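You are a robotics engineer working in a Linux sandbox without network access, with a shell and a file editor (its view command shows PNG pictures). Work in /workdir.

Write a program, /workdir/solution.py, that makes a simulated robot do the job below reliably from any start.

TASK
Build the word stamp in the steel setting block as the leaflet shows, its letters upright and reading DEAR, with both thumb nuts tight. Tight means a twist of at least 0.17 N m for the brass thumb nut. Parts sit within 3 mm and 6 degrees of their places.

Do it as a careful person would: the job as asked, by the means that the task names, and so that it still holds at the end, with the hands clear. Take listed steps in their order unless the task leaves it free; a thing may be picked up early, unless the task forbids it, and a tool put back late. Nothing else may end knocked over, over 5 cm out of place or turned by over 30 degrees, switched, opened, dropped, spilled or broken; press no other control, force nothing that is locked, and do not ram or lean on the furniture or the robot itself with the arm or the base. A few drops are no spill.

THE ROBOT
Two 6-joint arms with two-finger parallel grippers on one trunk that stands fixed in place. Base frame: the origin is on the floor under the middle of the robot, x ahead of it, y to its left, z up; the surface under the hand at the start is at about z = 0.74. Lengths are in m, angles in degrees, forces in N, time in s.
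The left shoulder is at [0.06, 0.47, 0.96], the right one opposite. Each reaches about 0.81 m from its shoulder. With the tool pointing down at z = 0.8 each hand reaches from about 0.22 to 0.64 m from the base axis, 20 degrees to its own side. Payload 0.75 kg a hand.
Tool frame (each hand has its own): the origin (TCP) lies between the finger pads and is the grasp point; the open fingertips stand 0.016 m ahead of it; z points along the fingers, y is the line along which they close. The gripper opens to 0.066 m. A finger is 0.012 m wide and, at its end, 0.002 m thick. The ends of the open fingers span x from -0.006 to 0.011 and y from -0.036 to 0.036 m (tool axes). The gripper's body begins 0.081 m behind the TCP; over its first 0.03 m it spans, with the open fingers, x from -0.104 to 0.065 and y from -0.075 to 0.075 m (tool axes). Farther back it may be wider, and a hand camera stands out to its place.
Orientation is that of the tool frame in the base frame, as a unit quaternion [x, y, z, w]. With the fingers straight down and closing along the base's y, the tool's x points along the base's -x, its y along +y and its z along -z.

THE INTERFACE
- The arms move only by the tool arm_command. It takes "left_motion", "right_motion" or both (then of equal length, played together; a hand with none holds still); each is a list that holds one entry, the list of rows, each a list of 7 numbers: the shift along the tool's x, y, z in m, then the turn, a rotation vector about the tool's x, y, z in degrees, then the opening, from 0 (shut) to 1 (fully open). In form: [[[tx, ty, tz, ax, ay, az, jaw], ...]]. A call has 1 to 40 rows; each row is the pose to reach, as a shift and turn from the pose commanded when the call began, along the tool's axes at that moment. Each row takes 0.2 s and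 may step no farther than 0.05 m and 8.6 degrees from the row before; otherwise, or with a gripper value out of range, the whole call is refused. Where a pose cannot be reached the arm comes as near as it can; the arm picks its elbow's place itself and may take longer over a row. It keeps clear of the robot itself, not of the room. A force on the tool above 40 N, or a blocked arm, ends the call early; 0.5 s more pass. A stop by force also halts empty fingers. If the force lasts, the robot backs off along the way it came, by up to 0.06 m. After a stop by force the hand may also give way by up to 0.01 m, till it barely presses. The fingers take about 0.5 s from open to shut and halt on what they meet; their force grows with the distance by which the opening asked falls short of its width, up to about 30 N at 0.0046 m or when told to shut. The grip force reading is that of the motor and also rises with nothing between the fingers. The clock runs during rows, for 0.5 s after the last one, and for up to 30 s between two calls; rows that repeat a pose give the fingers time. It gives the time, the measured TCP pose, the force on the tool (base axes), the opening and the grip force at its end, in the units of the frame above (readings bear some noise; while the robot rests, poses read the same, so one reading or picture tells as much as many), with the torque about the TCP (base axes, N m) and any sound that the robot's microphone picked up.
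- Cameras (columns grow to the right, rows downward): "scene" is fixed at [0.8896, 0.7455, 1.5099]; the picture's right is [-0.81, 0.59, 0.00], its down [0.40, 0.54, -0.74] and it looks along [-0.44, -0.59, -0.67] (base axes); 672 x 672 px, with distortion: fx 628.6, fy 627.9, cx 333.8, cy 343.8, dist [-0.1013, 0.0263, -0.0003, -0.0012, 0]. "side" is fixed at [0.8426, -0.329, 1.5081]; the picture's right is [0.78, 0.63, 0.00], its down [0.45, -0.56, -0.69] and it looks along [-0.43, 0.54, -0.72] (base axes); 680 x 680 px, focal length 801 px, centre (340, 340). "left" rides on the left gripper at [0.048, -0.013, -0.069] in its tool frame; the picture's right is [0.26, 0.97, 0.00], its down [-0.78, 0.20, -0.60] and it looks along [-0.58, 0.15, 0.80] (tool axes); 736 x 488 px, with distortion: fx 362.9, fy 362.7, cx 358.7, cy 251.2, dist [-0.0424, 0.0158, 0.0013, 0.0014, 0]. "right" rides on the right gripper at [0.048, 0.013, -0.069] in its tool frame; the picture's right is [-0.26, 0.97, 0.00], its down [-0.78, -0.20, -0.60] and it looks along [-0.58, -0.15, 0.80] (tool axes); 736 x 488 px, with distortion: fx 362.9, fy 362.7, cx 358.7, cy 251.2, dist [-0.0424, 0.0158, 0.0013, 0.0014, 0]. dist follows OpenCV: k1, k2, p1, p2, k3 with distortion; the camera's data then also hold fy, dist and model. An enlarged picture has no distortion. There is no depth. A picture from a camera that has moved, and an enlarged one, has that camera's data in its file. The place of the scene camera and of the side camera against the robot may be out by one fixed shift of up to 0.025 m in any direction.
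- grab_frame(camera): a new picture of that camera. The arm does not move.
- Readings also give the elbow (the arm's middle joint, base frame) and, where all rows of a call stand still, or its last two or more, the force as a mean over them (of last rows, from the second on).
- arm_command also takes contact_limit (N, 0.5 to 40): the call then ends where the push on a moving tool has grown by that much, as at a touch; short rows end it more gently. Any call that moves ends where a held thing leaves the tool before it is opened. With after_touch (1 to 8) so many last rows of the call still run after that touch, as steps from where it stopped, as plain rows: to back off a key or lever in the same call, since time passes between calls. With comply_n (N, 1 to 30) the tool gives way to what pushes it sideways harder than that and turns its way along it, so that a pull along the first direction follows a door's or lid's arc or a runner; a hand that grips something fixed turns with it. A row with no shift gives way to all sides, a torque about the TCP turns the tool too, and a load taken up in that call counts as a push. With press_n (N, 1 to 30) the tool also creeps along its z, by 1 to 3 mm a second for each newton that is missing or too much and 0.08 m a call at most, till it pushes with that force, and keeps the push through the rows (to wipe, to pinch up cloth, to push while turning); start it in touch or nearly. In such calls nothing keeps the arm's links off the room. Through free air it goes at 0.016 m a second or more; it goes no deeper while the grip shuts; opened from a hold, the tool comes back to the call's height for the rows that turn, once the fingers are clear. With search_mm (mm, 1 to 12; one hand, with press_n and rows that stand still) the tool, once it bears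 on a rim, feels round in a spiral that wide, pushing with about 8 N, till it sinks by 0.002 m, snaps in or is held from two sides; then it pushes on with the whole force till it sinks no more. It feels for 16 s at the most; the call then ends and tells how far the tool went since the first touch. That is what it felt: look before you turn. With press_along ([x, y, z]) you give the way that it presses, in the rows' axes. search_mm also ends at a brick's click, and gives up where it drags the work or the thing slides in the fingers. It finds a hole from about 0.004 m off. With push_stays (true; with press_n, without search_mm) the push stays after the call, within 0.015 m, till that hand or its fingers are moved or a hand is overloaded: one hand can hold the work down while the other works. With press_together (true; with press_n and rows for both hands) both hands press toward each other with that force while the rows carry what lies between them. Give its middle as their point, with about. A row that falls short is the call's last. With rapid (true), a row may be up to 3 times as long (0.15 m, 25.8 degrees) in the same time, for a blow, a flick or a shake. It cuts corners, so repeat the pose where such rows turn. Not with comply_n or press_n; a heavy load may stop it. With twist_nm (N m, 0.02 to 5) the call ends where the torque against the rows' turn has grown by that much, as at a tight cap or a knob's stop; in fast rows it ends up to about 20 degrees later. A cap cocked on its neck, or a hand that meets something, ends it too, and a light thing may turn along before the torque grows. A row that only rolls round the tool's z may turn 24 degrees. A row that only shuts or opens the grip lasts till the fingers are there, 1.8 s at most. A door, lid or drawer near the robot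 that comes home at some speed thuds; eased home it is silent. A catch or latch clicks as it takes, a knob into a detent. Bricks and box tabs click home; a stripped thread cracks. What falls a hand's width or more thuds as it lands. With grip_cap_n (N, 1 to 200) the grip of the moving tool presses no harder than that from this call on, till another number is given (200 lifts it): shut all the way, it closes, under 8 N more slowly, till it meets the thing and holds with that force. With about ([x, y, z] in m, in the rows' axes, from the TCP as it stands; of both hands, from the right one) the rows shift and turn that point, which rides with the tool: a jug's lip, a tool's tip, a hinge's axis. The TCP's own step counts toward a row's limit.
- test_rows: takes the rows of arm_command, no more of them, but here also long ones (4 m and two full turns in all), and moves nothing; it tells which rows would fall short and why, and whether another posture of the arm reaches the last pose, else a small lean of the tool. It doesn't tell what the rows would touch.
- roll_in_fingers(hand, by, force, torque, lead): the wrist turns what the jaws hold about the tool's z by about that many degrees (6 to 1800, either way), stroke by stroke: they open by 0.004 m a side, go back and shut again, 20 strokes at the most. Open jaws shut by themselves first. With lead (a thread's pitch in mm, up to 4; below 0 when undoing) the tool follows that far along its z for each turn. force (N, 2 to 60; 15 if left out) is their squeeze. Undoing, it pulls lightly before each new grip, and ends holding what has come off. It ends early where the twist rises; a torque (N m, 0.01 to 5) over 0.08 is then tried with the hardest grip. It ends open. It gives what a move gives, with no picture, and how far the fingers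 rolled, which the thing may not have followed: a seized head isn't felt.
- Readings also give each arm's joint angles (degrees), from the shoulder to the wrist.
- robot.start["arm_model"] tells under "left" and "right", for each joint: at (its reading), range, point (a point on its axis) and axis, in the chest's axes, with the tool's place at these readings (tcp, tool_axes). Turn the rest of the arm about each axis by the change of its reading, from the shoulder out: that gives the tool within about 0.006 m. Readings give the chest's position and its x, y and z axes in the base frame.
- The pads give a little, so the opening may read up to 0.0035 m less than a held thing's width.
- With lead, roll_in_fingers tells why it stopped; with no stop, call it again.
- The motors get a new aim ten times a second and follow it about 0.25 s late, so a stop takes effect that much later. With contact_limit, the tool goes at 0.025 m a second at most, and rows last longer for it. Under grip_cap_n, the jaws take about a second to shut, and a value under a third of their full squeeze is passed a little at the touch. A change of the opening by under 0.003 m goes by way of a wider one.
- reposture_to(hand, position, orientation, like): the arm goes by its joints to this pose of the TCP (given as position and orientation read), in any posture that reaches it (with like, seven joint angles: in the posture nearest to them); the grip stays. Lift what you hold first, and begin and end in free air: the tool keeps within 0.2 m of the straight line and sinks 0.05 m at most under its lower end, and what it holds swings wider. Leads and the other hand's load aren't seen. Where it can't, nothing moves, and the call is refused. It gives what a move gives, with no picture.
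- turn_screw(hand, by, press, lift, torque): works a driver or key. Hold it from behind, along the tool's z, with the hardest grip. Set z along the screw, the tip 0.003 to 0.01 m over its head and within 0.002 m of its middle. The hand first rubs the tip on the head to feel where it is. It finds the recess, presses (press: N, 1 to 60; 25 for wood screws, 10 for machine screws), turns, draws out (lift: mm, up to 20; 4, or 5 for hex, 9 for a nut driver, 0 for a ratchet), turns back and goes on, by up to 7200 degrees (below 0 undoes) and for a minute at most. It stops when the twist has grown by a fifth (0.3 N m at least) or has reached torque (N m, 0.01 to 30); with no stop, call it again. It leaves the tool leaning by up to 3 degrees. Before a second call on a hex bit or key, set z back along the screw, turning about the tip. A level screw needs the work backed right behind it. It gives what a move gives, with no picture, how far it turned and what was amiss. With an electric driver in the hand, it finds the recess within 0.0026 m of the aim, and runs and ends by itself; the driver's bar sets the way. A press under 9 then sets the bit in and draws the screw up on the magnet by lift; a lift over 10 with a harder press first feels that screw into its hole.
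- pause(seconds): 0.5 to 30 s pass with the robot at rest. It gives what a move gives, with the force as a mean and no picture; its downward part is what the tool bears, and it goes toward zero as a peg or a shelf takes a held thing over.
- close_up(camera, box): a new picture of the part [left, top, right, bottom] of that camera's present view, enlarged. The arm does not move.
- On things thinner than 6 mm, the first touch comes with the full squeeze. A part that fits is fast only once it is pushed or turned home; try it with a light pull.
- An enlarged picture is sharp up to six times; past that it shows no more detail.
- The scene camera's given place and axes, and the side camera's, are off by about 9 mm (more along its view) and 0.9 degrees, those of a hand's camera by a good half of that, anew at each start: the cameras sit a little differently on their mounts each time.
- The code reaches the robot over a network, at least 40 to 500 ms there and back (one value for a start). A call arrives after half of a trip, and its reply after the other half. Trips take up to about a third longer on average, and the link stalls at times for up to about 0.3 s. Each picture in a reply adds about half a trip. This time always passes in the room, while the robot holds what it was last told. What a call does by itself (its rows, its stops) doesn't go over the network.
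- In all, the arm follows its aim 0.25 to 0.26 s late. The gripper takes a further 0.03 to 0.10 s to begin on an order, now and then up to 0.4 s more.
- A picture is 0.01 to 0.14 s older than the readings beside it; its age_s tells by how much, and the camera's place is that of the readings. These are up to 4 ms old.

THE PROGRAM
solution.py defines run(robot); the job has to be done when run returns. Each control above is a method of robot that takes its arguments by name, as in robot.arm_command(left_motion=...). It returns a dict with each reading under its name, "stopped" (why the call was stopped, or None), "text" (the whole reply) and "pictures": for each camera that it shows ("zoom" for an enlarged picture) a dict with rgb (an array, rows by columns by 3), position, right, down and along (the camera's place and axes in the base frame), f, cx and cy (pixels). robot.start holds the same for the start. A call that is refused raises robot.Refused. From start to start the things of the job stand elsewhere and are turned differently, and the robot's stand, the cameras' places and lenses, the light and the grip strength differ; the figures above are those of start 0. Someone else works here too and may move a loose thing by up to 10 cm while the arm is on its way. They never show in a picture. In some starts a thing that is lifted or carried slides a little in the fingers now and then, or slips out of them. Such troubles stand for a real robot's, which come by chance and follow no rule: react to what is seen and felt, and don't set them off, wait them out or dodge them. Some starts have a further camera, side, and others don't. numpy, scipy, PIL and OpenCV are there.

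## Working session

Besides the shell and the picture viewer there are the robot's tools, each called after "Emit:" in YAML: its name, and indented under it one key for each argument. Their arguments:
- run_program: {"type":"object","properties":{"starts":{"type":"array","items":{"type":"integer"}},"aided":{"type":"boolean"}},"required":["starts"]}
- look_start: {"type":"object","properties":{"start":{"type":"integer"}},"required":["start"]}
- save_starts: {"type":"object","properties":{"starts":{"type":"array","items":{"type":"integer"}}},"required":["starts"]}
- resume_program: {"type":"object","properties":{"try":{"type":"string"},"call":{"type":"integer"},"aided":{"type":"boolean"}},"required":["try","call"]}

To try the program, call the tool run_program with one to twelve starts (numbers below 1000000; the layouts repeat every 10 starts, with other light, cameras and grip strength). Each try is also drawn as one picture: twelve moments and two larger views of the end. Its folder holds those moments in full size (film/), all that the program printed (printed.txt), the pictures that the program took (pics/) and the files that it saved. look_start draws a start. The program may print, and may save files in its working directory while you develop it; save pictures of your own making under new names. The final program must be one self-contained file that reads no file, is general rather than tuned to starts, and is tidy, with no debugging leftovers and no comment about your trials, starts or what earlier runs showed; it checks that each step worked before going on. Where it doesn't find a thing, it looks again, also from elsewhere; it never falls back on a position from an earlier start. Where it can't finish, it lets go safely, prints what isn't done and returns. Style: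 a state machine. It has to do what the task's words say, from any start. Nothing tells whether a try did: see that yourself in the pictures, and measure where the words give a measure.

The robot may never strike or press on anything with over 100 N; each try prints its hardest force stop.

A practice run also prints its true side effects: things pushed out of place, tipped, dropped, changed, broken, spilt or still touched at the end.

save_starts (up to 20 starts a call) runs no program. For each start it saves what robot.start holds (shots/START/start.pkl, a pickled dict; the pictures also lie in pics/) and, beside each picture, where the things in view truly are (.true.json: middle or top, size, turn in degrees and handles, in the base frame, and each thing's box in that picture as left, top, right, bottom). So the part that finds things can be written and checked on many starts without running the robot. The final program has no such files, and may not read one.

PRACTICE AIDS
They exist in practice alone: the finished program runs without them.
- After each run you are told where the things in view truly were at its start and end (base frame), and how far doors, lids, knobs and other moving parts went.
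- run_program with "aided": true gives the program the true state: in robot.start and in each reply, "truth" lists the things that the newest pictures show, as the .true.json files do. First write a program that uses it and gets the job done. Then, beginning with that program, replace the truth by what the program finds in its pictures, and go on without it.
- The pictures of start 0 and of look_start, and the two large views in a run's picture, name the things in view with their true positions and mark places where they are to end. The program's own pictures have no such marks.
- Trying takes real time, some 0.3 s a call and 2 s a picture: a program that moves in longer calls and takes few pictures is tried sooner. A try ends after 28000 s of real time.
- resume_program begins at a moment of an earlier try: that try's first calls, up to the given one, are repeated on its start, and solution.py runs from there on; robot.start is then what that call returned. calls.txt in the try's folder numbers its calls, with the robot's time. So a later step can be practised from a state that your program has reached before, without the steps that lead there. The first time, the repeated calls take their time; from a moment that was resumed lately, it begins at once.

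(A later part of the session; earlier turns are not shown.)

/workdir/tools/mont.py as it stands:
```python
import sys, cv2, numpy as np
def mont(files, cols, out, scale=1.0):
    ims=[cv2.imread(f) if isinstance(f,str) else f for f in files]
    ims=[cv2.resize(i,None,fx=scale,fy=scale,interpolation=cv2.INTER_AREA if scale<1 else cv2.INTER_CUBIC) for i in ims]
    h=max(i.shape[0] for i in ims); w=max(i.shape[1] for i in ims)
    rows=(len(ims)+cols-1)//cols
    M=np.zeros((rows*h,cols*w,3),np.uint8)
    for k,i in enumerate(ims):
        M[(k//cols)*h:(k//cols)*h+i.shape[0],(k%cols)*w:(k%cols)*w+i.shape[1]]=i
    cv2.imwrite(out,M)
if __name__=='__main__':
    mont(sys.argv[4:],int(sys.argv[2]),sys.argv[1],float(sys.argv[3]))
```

View /workdir/view/a.png

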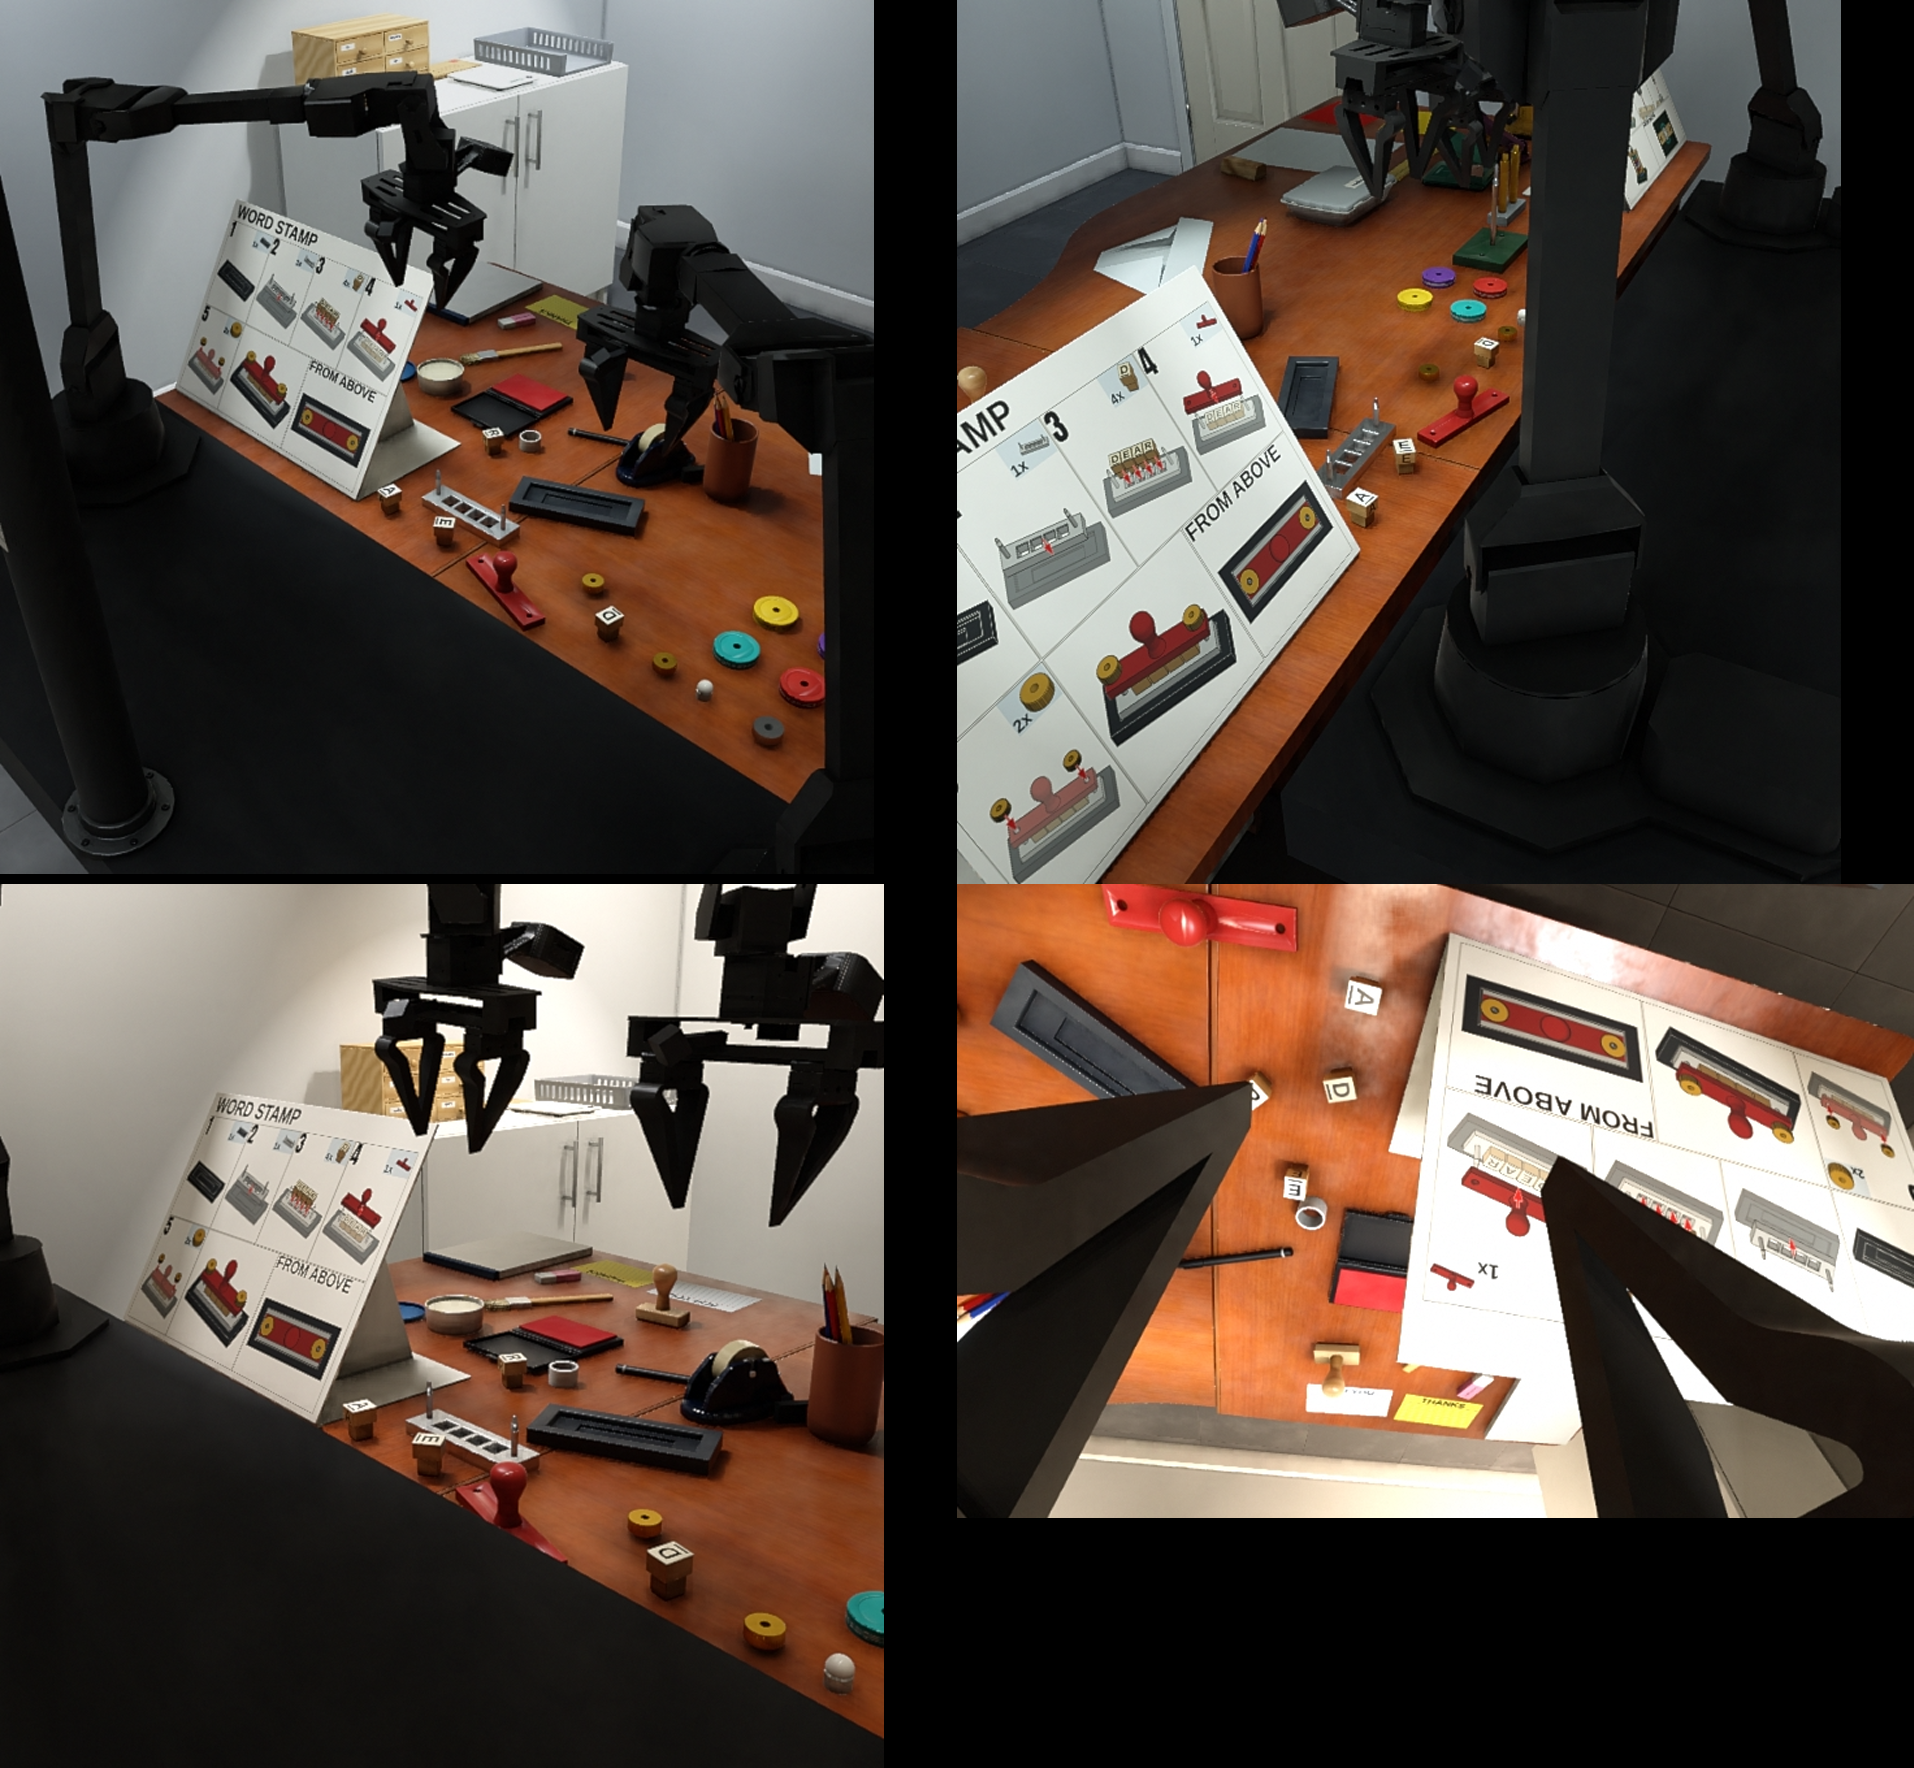

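View /workdir/view/b.png

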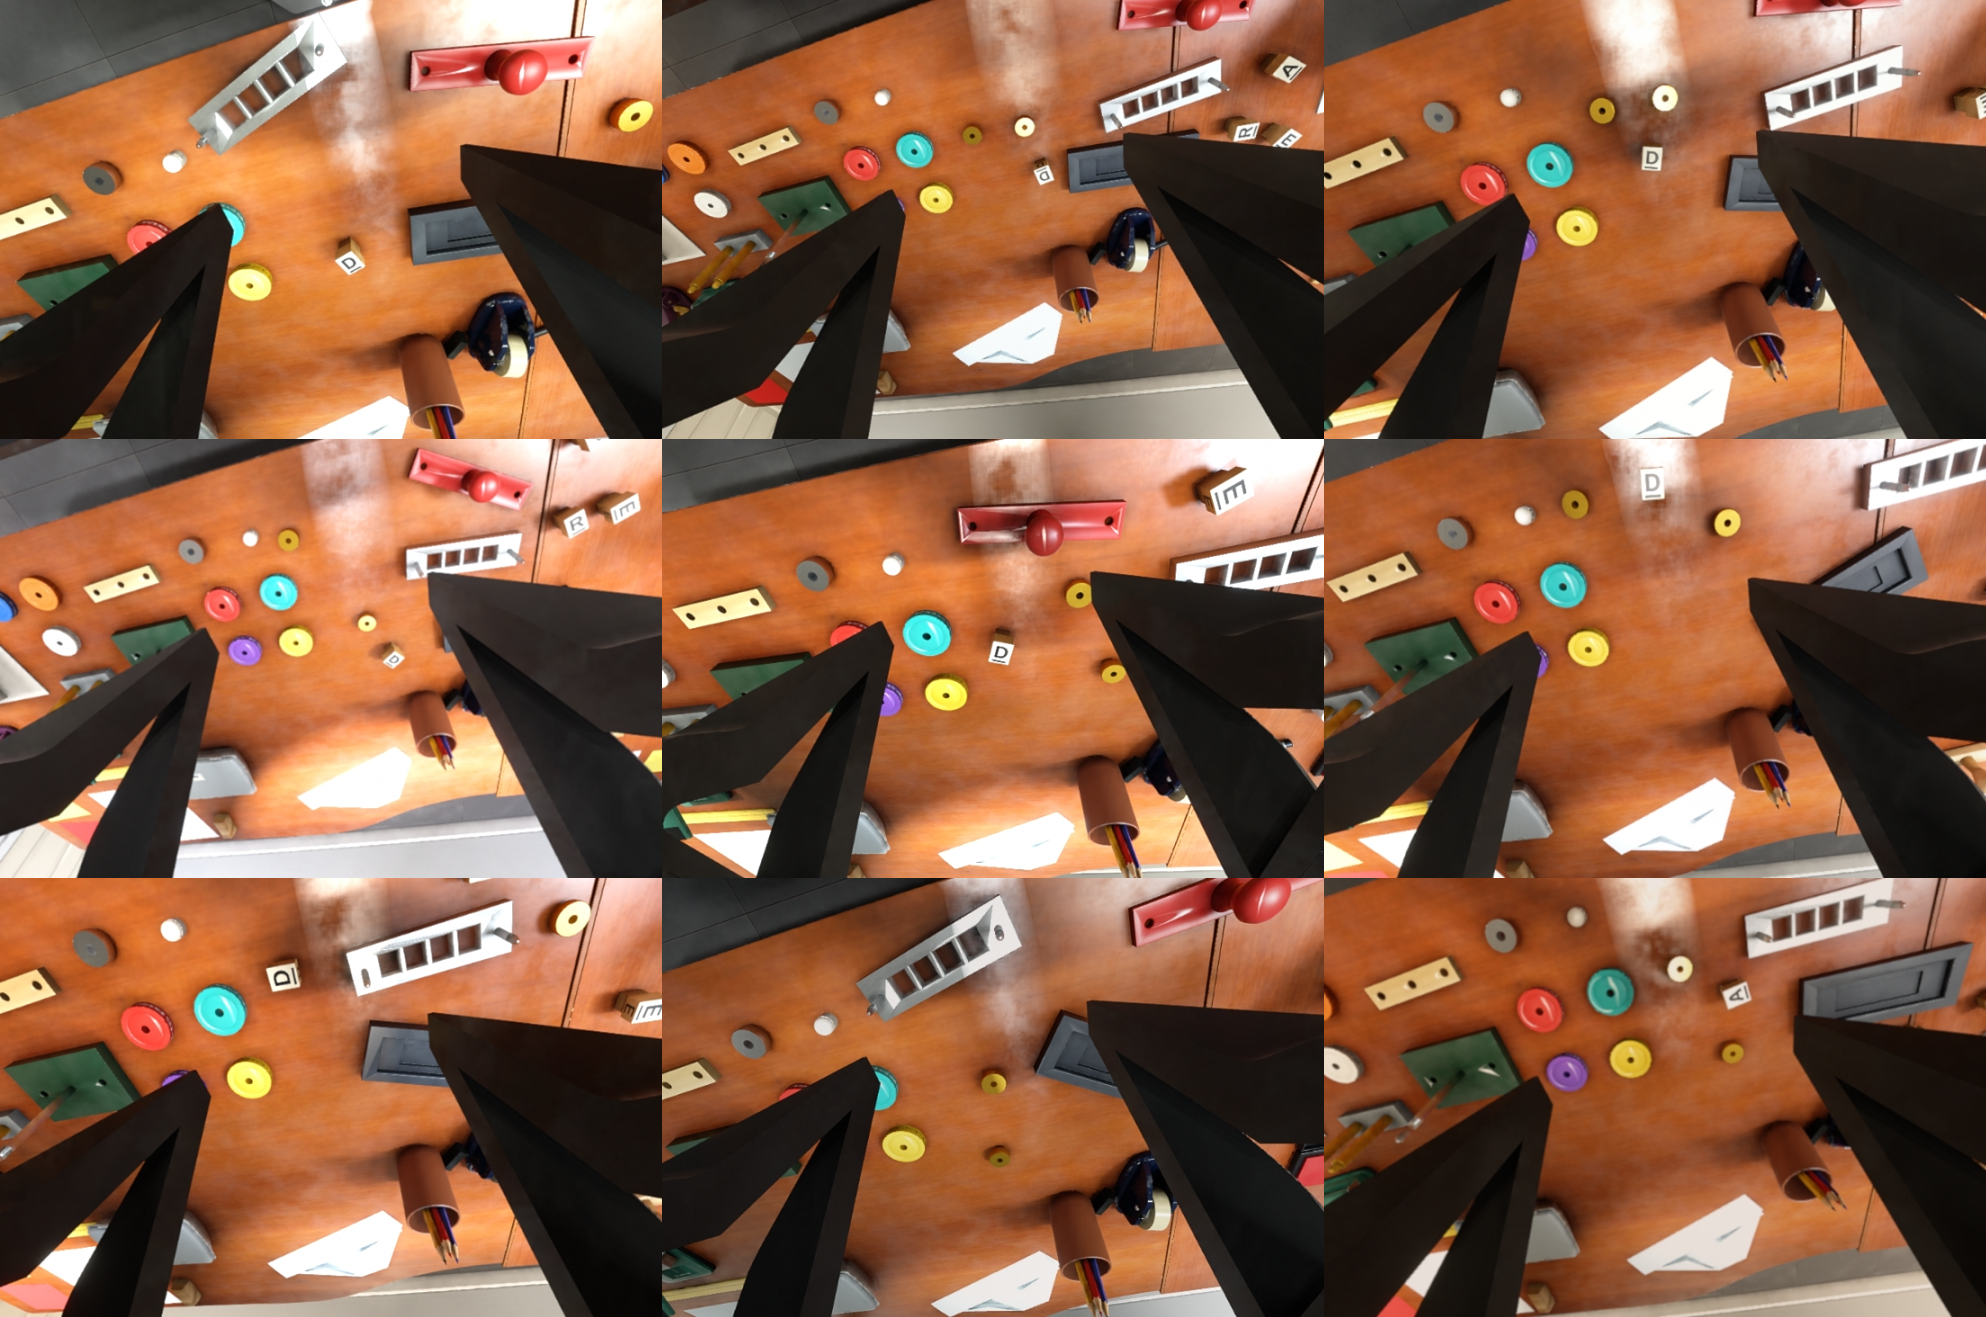

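```bash
cd /workdir; cat > solution.py <<'E'
import numpy as np, cv2
def run(robot):
    def z(cam, box, name):
        r=robot.close_up(camera=cam, box=box)
        p=r['pictures']['zoom']
        print(name,p['rgb'].shape,{k:v for k,v in p.items() if k!='rgb'}, list(r.keys()))
        print(r['text'])
        cv2.imwrite(name+'.png',p['rgb'][:,:,::-1])
    z('scene',[120,150,340,390],'leaf')
    z('side',[0,280,240,520],'leaf2')
    z('side',[0,440,240,680],'leaf3')
    z('side',[110,220,330,480],'leaf4')
    z('scene',[280,360,400,440],'frame')
    z('scene',[385,350,505,430],'block')
    z('scene',[350,400,490,500],'handle')
    z('side',[270,280,400,410],'frame2')
    r=robot.grab_frame(camera='left'); print(r['text'], r.keys())
E
```

```text
(no output)
```

Emit:
run_program:
  starts: [16]

```text
start 16: the program ran to its end; ended at 5 s after 9 calls; force stops 0; side effects: none; picture: runs/002_start16/film.png
truly, at the start (base frame, m): steel setting block middle [0.474, 0.081, 0.748], turned -65.0 degrees; letter frame middle [0.366, 0.163, 0.765], turned -89.0 degrees; letter block middle [0.318, -0.09, 0.756], turned 80.0 degrees; letter block middle [0.312, 0.153, 0.756], turned -144.0 degrees; letter block middle [0.311, 0.249, 0.756], turned -99.0 degrees; letter block middle [0.501, 0.249, 0.756], turned -115.0 degrees; red stamp handle middle [0.292, 0.038, 0.768], turned -107.0 degrees; brass thumb nut middle [0.368, -0.029, 0.747], turned 172.0 degrees; brass thumb nut middle [0.318, -0.163, 0.747], turned -78.0 degrees; white end cap middle [0.315, -0.215, 0.75], turned 90.0 degrees; teal cipher disc middle [0.39, -0.205, 0.746], turned 12.0 degrees; yellow cipher disc middle [0.47, -0.205, 0.746], turned 137.0 degrees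; steel knurled nut middle [0.312, -0.29, 0.747], turned 90.0 degrees; red cipher disc middle [0.39, -0.285, 0.746], turned -176.0 degrees; pencil middle [0.621, -0.039, 0.827], turned 91.0 degrees; colored pencil middle [0.621, -0.031, 0.826], turned 90.0 degrees
truly, at the end (base frame, m): steel setting block middle [0.474, 0.081, 0.748], turned -65.0 degrees; letter frame middle [0.366, 0.163, 0.765], turned -89.0 degrees; letter block middle [0.318, -0.09, 0.756], turned 80.0 degrees; letter block middle [0.312, 0.153, 0.756], turned -144.0 degrees; letter block middle [0.311, 0.249, 0.756], turned -99.0 degrees; letter block middle [0.501, 0.249, 0.756], turned -115.0 degrees; red stamp handle middle [0.292, 0.038, 0.768], turned -107.0 degrees; brass thumb nut middle [0.368, -0.029, 0.747], turned 172.0 degrees; brass thumb nut middle [0.318, -0.163, 0.747], turned -78.0 degrees; white end cap middle [0.315, -0.215, 0.75], turned 90.0 degrees; teal cipher disc middle [0.39, -0.205, 0.746], turned 12.0 degrees; yellow cipher disc middle [0.47, -0.205, 0.746], turned 137.0 degrees; steel knurled nut middle [0.312, -0.29, 0.747], turned 90.0 degrees; red cipher disc middle [0.39, -0.285, 0.746], turned -176.0 degrees; pencil middle [0.621, -0.039, 0.827], turned 91.0 degrees; colored pencil middle [0.621, -0.031, 0.826], turned 90.0 degrees
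4} ['stopped', 'text', '2.83 times; it has an f, cx and cy of its own', 'pictures']
2.83 times; it has an f, cx and cy of its own
leaf3 (680, 680, 3) {'position': array([-0.0554,  0.907 ,  1.3375]), 'right': array([-0.8954, -0.4453,  0.    ]), 'down': array([-0.2523,  0.5074, -0.8239]), 'along': array([ 0.3669, -0.7378, -0.5667]), 'f': 2119.6, 'cx': 963.3, 'cy': -283.3, 'age_s': 0.051} ['stopped', 'text', '2.83 times; it has an f, cx and cy of its own', 'pictures']
2.83 times; it has an f, cx and cy of its own
leaf4 (680, 680, 3) {'position': array([-0.0554,  0.907 ,  1.3375]), 'right': array([-0.8954, -0.4453,  0.    ]), 'down': array([-0.2523,  0.5074, -0.8239]), 'along': array([ 0.3669, -0.7378, -0.5667]), 'f': 1956.5, 'cx': 653.8, 'cy': 313.8, 'age_s': 0.029} ['stopped', 'text', '2.62 times; it has an f, cx and cy of its own', 'pictures']
2.62 times; it has an f, cx and cy of its own
frame (672, 672, 3) {'position': array([-0.3971, -0.5729,  1.5085]), 'right': array([ 0.7261, -0.6875,  0.    ]), 'down': array([-0.3715, -0.3924, -0.8414]), 'along': array([ 0.5785,  0.611 , -0.5404]), 'f': 4573.3, 'cx': 300.9, 'cy': 20.6, 'age_s': 0.018} ['stopped', 'text', '5.59 times; it has an f, cx and cy of its own', 'pictures']
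5.59 times; it has an f, cx and cy of its own
block (672, 672, 3) {'position': array([-0.3971, -0.5729,  1.5085]), 'right': array([ 0.7261, -0.6875,  0.    ]), 'down': array([-0.3715, -0.3924, -0.8414]), 'along': array([ 0.5785,  0.611 , -0.5404]), 'f': 4538.0, 'cx': -284.2, 'cy': 77.7, 'age_s': 0.019} ['stopped', 'text', '5.55 times; it has an f, cx and cy of its own', 'pictures']
5.55 times; it has an f, cx and cy of its own
handle (672, 672, 3) {'position': array([-0.3971, -0.5729,  1.5085]), 'right': array([ 0.7261, -0.6875,  0.    ]), 'down': array([-0.3715, -0.3924, -0.8414]), 'along': array([ 0.5785,  0.611 , -0.5404]), 'f': 3890.5, 'cx': -77.4, 'cy': -172.8, 'age_s': 0.02} ['stopped', 'text', '4.76 times; it has an f, cx and cy of its own', 'pictures']
4.76 times; it has an f, cx and cy of its own
frame2 (680, 680, 3) {'position': array([-0.0554,  0.907 ,  1.3375]), 'right': array([-0.8954, -0.4453,  0.    ]), 'down': array([-0.2523,  0.5074, -0.8239]), 'along': array([ 0.3669, -0.7378, -0.5667]), 'f': 3913.0, 'cx': 366.2, 'cy': 313.8, 'age_s': 0.023} ['stopped', 'text', '5.23 times; it has an f, cx and cy of its own', 'pictures']
5.23 times; it has an f, cx and cy of its own
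taken dict_keys(['stopped', 'text', 'taken', 'pictures'])
```

```bash
cd /workdir; ls runs/002_start16 runs/002_start16/*/; cat runs/002_start16/calls.txt; R=runs/002_start16; python3 tools/mont.py view/a.png 2 1 $R/leaf.png $R/leaf2.png $R/leaf3.png $R/leaf4.png;  python3 tools/mont.py view/b.png 2 1 $R/frame.png $R/block.png $R/handle.png $R/frame2.png
```

```text
runs/002_start16:
block.png
calls.txt
film
film.png
frame.png
frame2.png
handle.png
leaf.png
leaf2.png
leaf3.png
leaf4.png
pics
printed.txt
solution.py

runs/002_start16/film/:
00_0s.png
01_0s.png
02_0s.png
03_0s.png
04_0s.png
05_0s.png
06_5s.png
07_5s.png
08_5s.png
09_5s.png
10_5s.png
11_5s.png

runs/002_start16/pics/:
000_left.json
000_left.png
000_right.json
000_right.png
000_scene.json
000_scene.png
000_side.json
000_side.png
001_zoom.json
001_zoom.png
002_zoom.json
002_zoom.png
003_zoom.json
003_zoom.png
004_zoom.json
004_zoom.png
005_zoom.json
005_zoom.png
006_zoom.json
006_zoom.png
007_zoom.json
007_zoom.png
008_zoom.json
008_zoom.png
009_left.json
009_left.png
1 0.3 s close_up
2 0.9 s close_up
3 1.5 s close_up
4 2.0 s close_up
5 2.6 s close_up
6 3.2 s close_up
7 3.8 s close_up
8 4.3 s close_up
9 4.9 s grab_frame
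```

View /workdir/view/a.png

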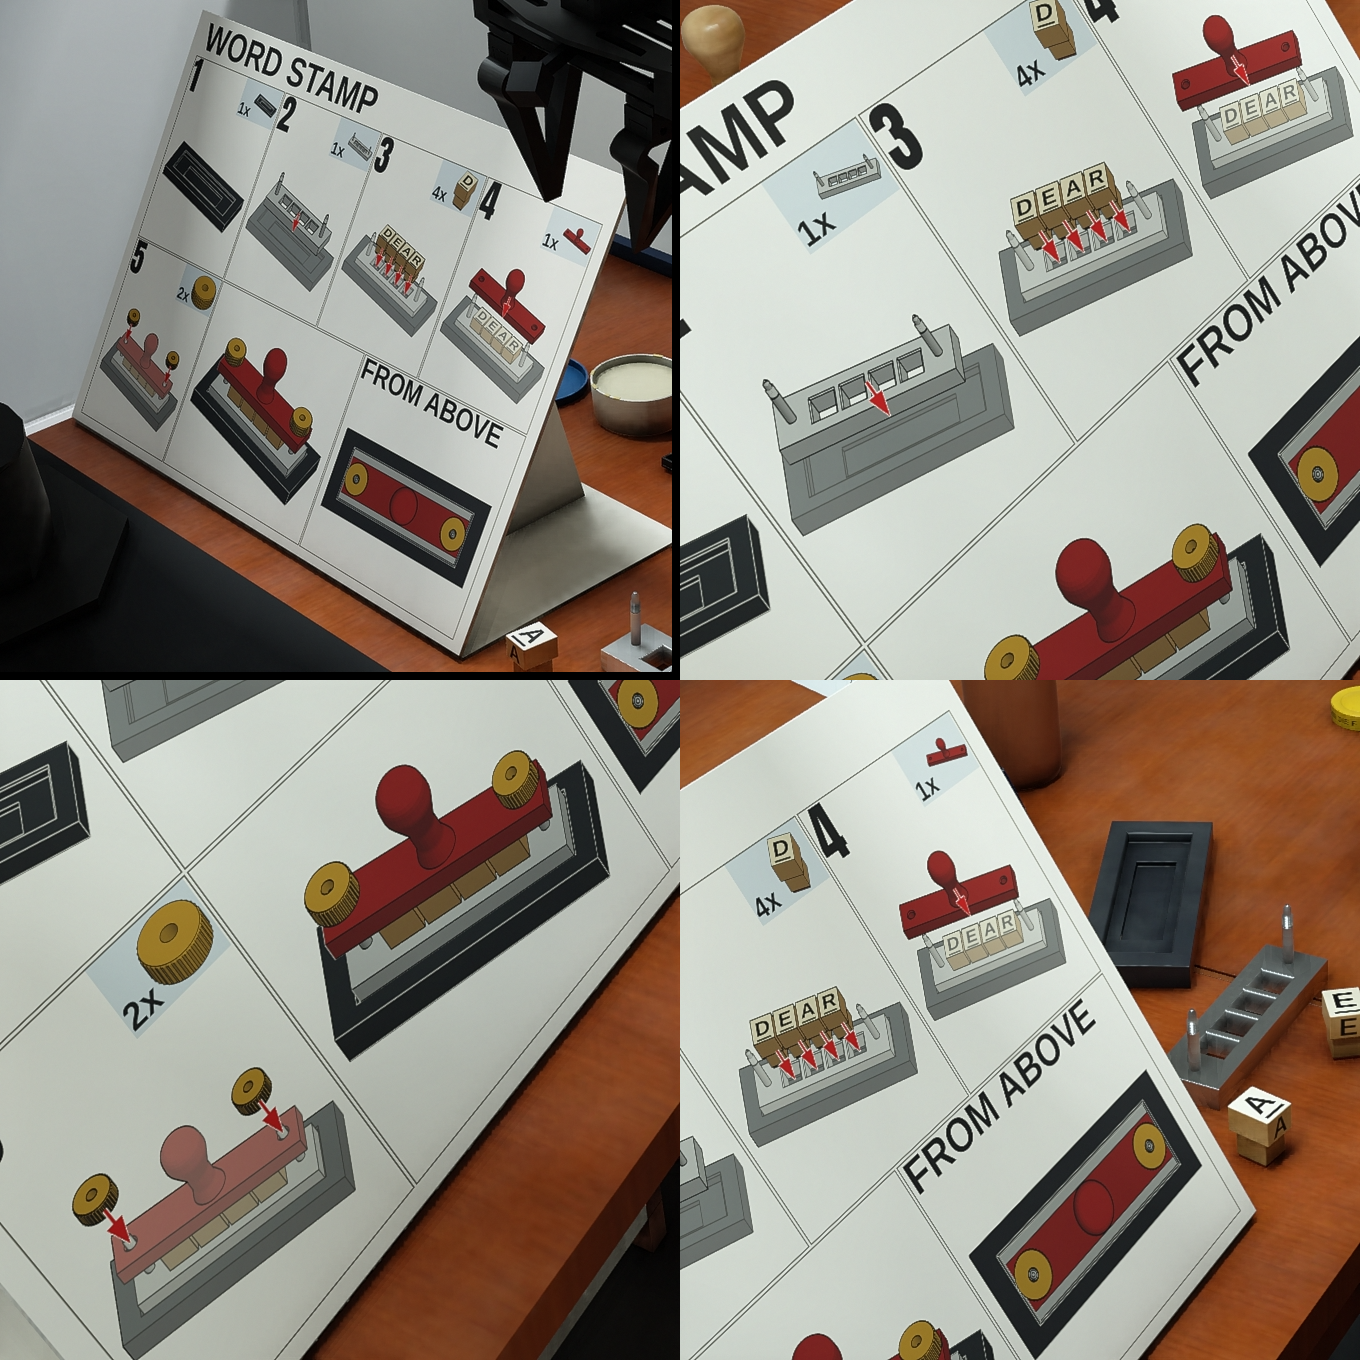

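View /workdir/view/b.png

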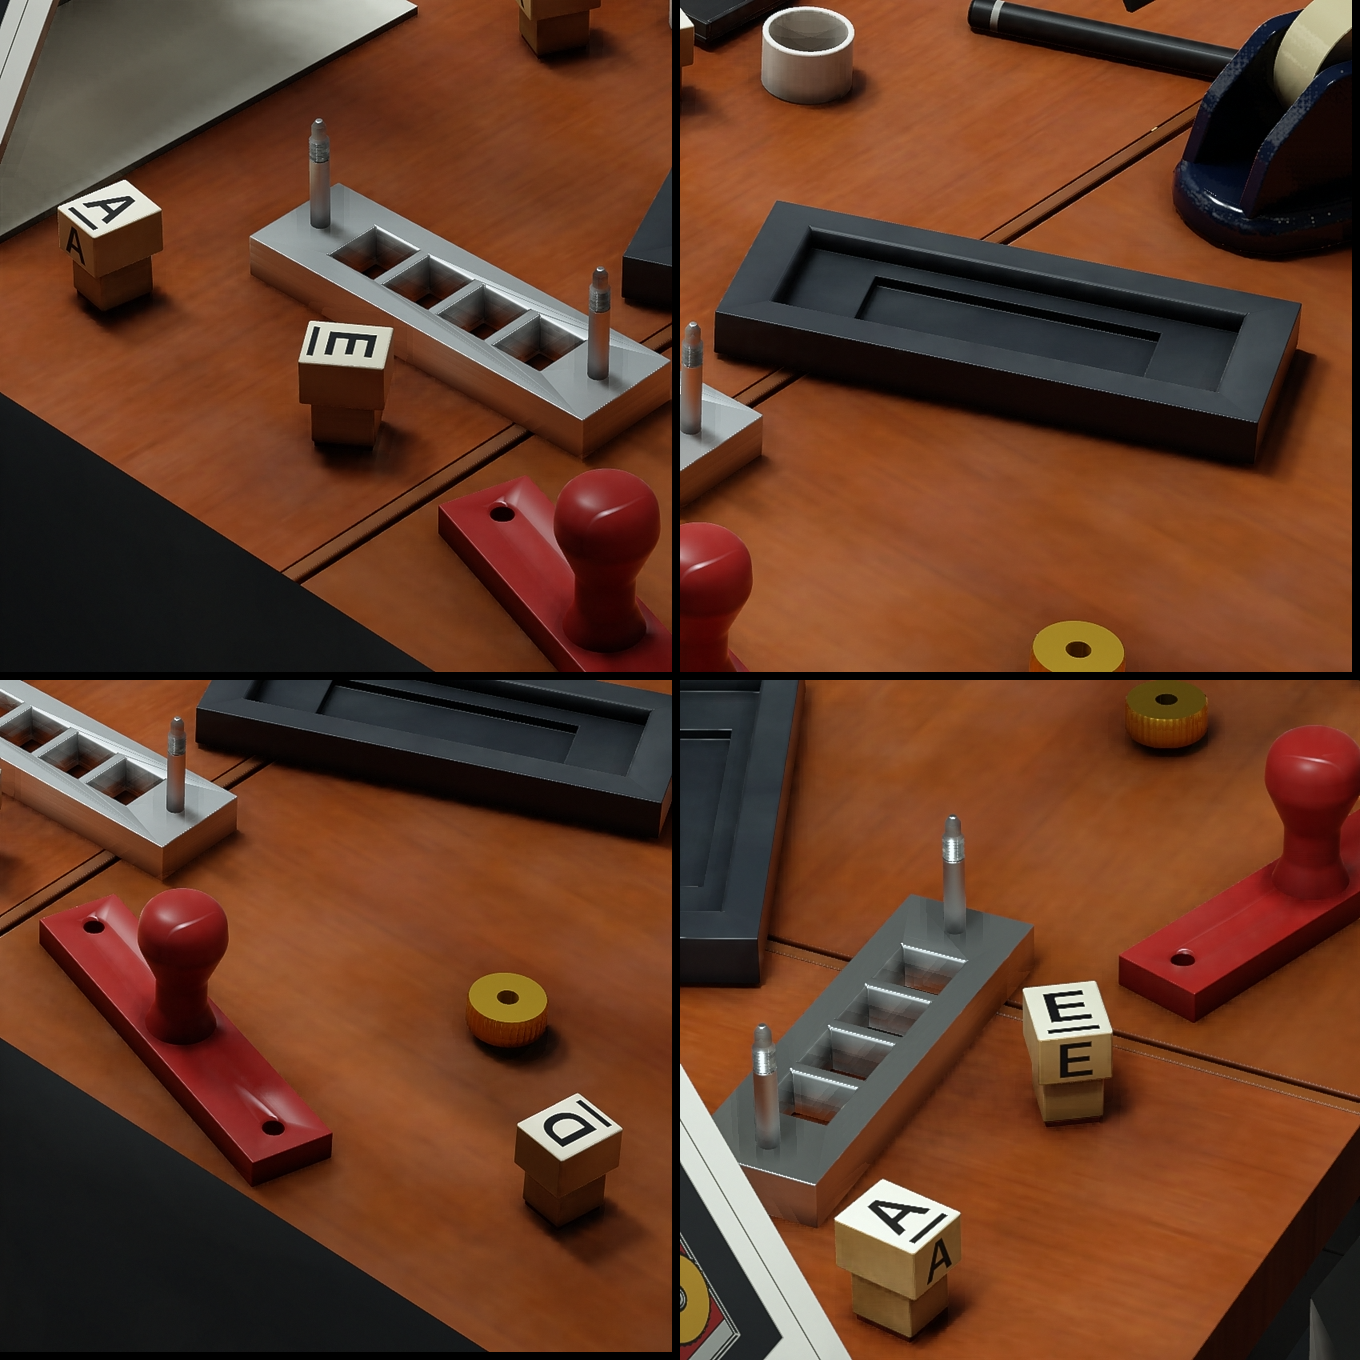

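```bash
cd /workdir; python3 - <<'E'
import json,glob,pickle,numpy as np
for s in range(20):
    T={}
    for c in ['scene','side','left','right']:
        d=json.load(open(f'shots/{s}/pics/000_{c}.true.json'))
        for t in d['things']:
            T[(t['name'],tuple(t['centre']))]=t
    d=pickle.load(open(f'shots/{s}/start.pkl','rb'))
    L=np.array(d['arm_model']['left']['point'][1]);R=np.array(d['arm_model']['right']['point'][1])
    out=[]
    for k,t in T.items():
        if any(w in k[0] for w in ['setting','letter','stamp handle','thumb']):
            c=np.array(t['centre'][:2])
            out.append('%s %.2f/%.2f'%(k[0].split()[-2][:3]+k[0].split()[-1][0],np.linalg.norm(c-L[:2]),np.linalg.norm(c-R[:2])))
    p=d['pictures']
    print(s,L,R,d['chest position'][2],'f',[ (round(p[c]['f']),p[c]['rgb'].shape[:2]) for c in p])
    if s<10: print('    ',' | '.join(out))
E
```

```text
0 [0.06 0.47 0.  ] [ 0.06 -0.47  0.  ] 0.96 f [(629, (672, 672)), (363, (488, 736)), (363, (488, 736)), (801, (680, 680))]
     setb 0.56/0.71 | letf 0.48/0.65 | letb 0.48/0.81 | letb 0.69/0.41 | letb 0.36/0.73 | letb 0.54/0.51 | stah 0.69/0.59 | thun 0.72/0.51 | thun 0.45/0.60
1 [0.06 0.47 0.  ] [ 0.06 -0.47  0.  ] 0.96 f [(818, (672, 672)), (363, (488, 736)), (363, (488, 736)), (748, (680, 680))]
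     setb 0.54/0.70 | letf 0.58/0.46 | letb 0.64/0.58 | letb 0.44/0.80 | letb 0.48/0.84 | letb 0.42/0.85 | stah 0.44/0.63 | thun 0.33/0.78 | thun 0.40/0.75
2 [0.06 0.47 0.  ] [ 0.06 -0.47  0.  ] 0.96 f [(674, (672, 672)), (363, (488, 736)), (363, (488, 736)), (721, (680, 680))]
     setb 0.58/0.68 | letf 0.50/0.66 | letb 0.65/0.58 | letb 0.48/0.83 | letb 0.42/0.77 | letb 0.48/0.77 | stah 0.43/0.65 | thun 0.62/0.53 | thun 0.68/0.48
3 [0.06 0.47 0.  ] [ 0.06 -0.47  0.  ] 0.96 f [(610, (672, 672)), (363, (488, 736)), (363, (488, 736)), (934, (680, 680))]
     setb 0.60/0.67 | letf 0.50/0.65 | letb 0.66/0.51 | letb 0.45/0.79 | letb 0.37/0.70 | letb 0.52/0.78 | stah 0.45/0.61 | thun 0.62/0.50 | thun 0.67/0.45
4 [0.06 0.47 0.  ] [ 0.06 -0.47  0.  ] 0.9602 f [(818, (672, 672)), (363, (488, 736)), (363, (488, 736)), (708, (680, 680))]
     setb 0.59/0.70 | letf 0.56/0.60 | letb 0.71/0.60 | letb 0.42/0.72 | letb 0.41/0.65 | letb 0.46/0.68 | stah 0.50/0.56 | thun 0.69/0.40 | thun 0.70/0.54
5 [0.06 0.47 0.  ] [ 0.06 -0.47  0.  ] 0.9598 f [(565, (672, 672)), (363, (488, 736)), (363, (488, 736)), (934, (680, 680))]
     setb 0.51/0.74 | letf 0.45/0.68 | letb 0.65/0.52 | letb 0.44/0.61 | letb 0.41/0.84 | letb 0.40/0.78 | stah 0.56/0.50 | thun 0.60/0.64 | thun 0.57/0.56
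6 [0.06 0.47 0.  ] [ 0.06 -0.47  0.  ] 0.9599 f [(650, (672, 672)), (363, (488, 736)), (363, (488, 736)), (794, (680, 680))]
     setb 0.57/0.69 | letf 0.43/0.70 | letb 0.62/0.46 | letb 0.40/0.67 | letb 0.33/0.76 | letb 0.49/0.84 | stah 0.49/0.56 | thun 0.59/0.54 | thun 0.68/0.40
7 [0.06 0.47 0.  ] [ 0.06 -0.47  0.  ] 0.9601 f [(678, (672, 672)), (363, (488, 736)), (363, (488, 736)), (934, (680, 680))]
     setb 0.63/0.63 | letf 0.58/0.56 | letb 0.68/0.46 | letb 0.50/0.75 | letb 0.39/0.75 | letb 0.52/0.56 | stah 0.40/0.67 | thun 0.49/0.65 | thun 0.61/0.44
8 [0.06 0.47 0.  ] [ 0.06 -0.47  0.  ] 0.96 f [(643, (672, 672)), (363, (488, 736)), (363, (488, 736)), (934, (680, 680))]
     setb 0.49/0.71 | letf 0.53/0.52 | letb 0.36/0.87 | letb 0.47/0.89 | letb 0.29/0.85 | letb 0.42/0.81 | stah 0.35/0.73 | thun 0.58/0.60 | thun 0.66/0.65
9 [0.06 0.47 0.  ] [ 0.06 -0.47  0.  ] 0.9601 f [(627, (672, 672)), (363, (488, 736)), (363, (488, 736)), (637, (680, 680))]
     setb 0.50/0.75 | letf 0.48/0.65 | letb 0.52/0.82 | letb 0.34/0.86 | letb 0.58/0.61 | letb 0.47/0.88 | stah 0.36/0.73 | thun 0.60/0.55 | thun 0.63/0.65
10 [0.06 0.47 0.  ] [ 0.06 -0.47  0.  ] 0.9601 f [(818, (672, 672)), (363, (488, 736)), (363, (488, 736)), (934, (680, 680))]
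11 [0.06 0.47 0.  ] [ 0.06 -0.47  0.  ] 0.96 f [(626, (672, 672)), (363, (488, 736)), (363, (488, 736)), (934, (680, 680))]
12 [0.06 0.47 0.  ] [ 0.06 -0.47  0.  ] 0.9599 f [(686, (672, 672)), (363, (488, 736)), (363, (488, 736)), (764, (680, 680))]
13 [0.06 0.47 0.  ] [ 0.06 -0.47  0.  ] 0.9601 f [(696, (672, 672)), (363, (488, 736)), (363, (488, 736)), (934, (680, 680))]
14 [0.06 0.47 0.  ] [ 0.06 -0.47  0.  ] 0.96 f [(818, (672, 672)), (363, (488, 736)), (363, (488, 736)), (741, (680, 680))]
15 [0.06 0.47 0.  ] [ 0.06 -0.47  0.  ] 0.96 f [(818, (672, 672)), (363, (488, 736)), (363, (488, 736)), (934, (680, 680))]
16 [0.06 0.47 0.  ] [ 0.06 -0.47  0.  ] 0.96 f [(818, (672, 672)), (363, (488, 736)), (363, (488, 736)), (748, (680, 680))]
17 [0.06 0.47 0.  ] [ 0.06 -0.47  0.  ] 0.96 f [(602, (672, 672)), (363, (488, 736)), (363, (488, 736)), (743, (680, 680))]
18 [0.06 0.47 0.  ] [ 0.06 -0.47  0.  ] 0.9599 f [(818, (672, 672)), (363, (488, 736)), (363, (488, 736)), (806, (680, 680))]
19 [0.06 0.47 0.  ] [ 0.06 -0.47  0.  ] 0.9601 f [(664, (672, 672)), (363, (488, 736)), (363, (488, 736)), (733, (680, 680))]
```

```bash
cd /workdir; mkdir -p exp; cat > exp/base.py <<'E'
import numpy as np, cv2, time, pickle
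from scipy.spatial.transform import Rotation as Rot
np.set_printoptions(precision=4,suppress=True,linewidth=160)
def Rz(d): return Rot.from_euler('z',d,degrees=True).as_matrix()
def Ry(d): return Rot.from_euler('y',d,degrees=True).as_matrix()
DOWN=np.diag([-1.,1,-1])
class Arm:
    def __init__(s,robot,side):
        s.robot=robot; s.side=side; s.r=robot.start; s.jaw=1.0; s.log=[]
    @property
    def p(s): return np.array(s.r[s.side+'_position'])
    @property
    def R(s): return Rot.from_quat(s.r[s.side+'_orientation']).as_matrix()
    @property
    def q(s): return np.array(s.r[s.side+'_joint angles'])
    @property
    def f(s): return np.array(s.r[s.side+'_ft_force'])
    def rel(s,dp,dR=None,jaw=None,step=0.03,hold=0,**kw):
        R=s.R
        t=R.T@np.asarray(dp,float)
        w=np.zeros(3) if dR is None else Rot.from_matrix(R.T@dR@R).as_rotvec(degrees=True)
        n=int(max(1,np.ceil(np.linalg.norm(t)/step),np.ceil(np.linalg.norm(w)/8)))
        if jaw is not None: s.jaw=jaw
        rows=[[*(t*k/n),*(w*k/n),s.jaw] for k in range(1,n+1)]
        rows+= [rows[-1]]*hold
        rows=[[float(v) for v in r] for r in rows]
        s.r=s.robot.arm_command(**{s.side+'_motion':[rows]},**kw)
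        if s.r['stopped']: print('STOP',s.r['stopped'])
        return s.r
    def go(s,p,R,it=2,**kw):
        for i in range(it):
            s.rel(np.array(p)-s.p,R@s.R.T,**kw)
    def shot(s,name,box=None,cam=None):
        cam=cam or s.side
        r=s.robot.grab_frame(camera=cam) if box is None else s.robot.close_up(camera=cam,box=box)
        pic=r['pictures'][cam if box is None else 'zoom']
        pickle.dump(dict(pic=pic,r={k:v for k,v in s.r.items() if k not in('pictures',)},side=s.side),open(name+'.pkl','wb'))
        return pic
E
cat exp/base.py > solution.py; cat >> solution.py <<'E'
def run(robot):
    A=Arm(robot,'left')
    t0=time.time()
    r=A.rel([0,-0.1,0.03])
    print(r['text']); print(list(r.keys()), list(r['pictures'].keys()), time.time()-t0)
    A.go([0.36,0.12,1.04],DOWN,it=1)
    P=np.array([0.44,0.107,0.86])
    for i in range(4):
        t0=time.time()
        A.go(P,DOWN,it=1); print('err',(A.p-P)*1e3,Rot.from_matrix(A.R@DOWN.T).as_rotvec(degrees=True),A.q,A.f,A.r['clock'],time.time()-t0)
    A.shot('a0')
    for ax in range(3):
      for sg in (1,-1):
        print('axis',ax,sg)
        for k in range(10):
            p0=A.p;q0=A.q
            d=np.zeros(3); d[ax]=sg*0.001
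            A.rel(d); print((A.p-p0)*1e3,A.q-q0,A.f)
    A.shot('a1')
    r=robot.pause(seconds=3);print(r['text'])
E
```

```text
(no output)
```

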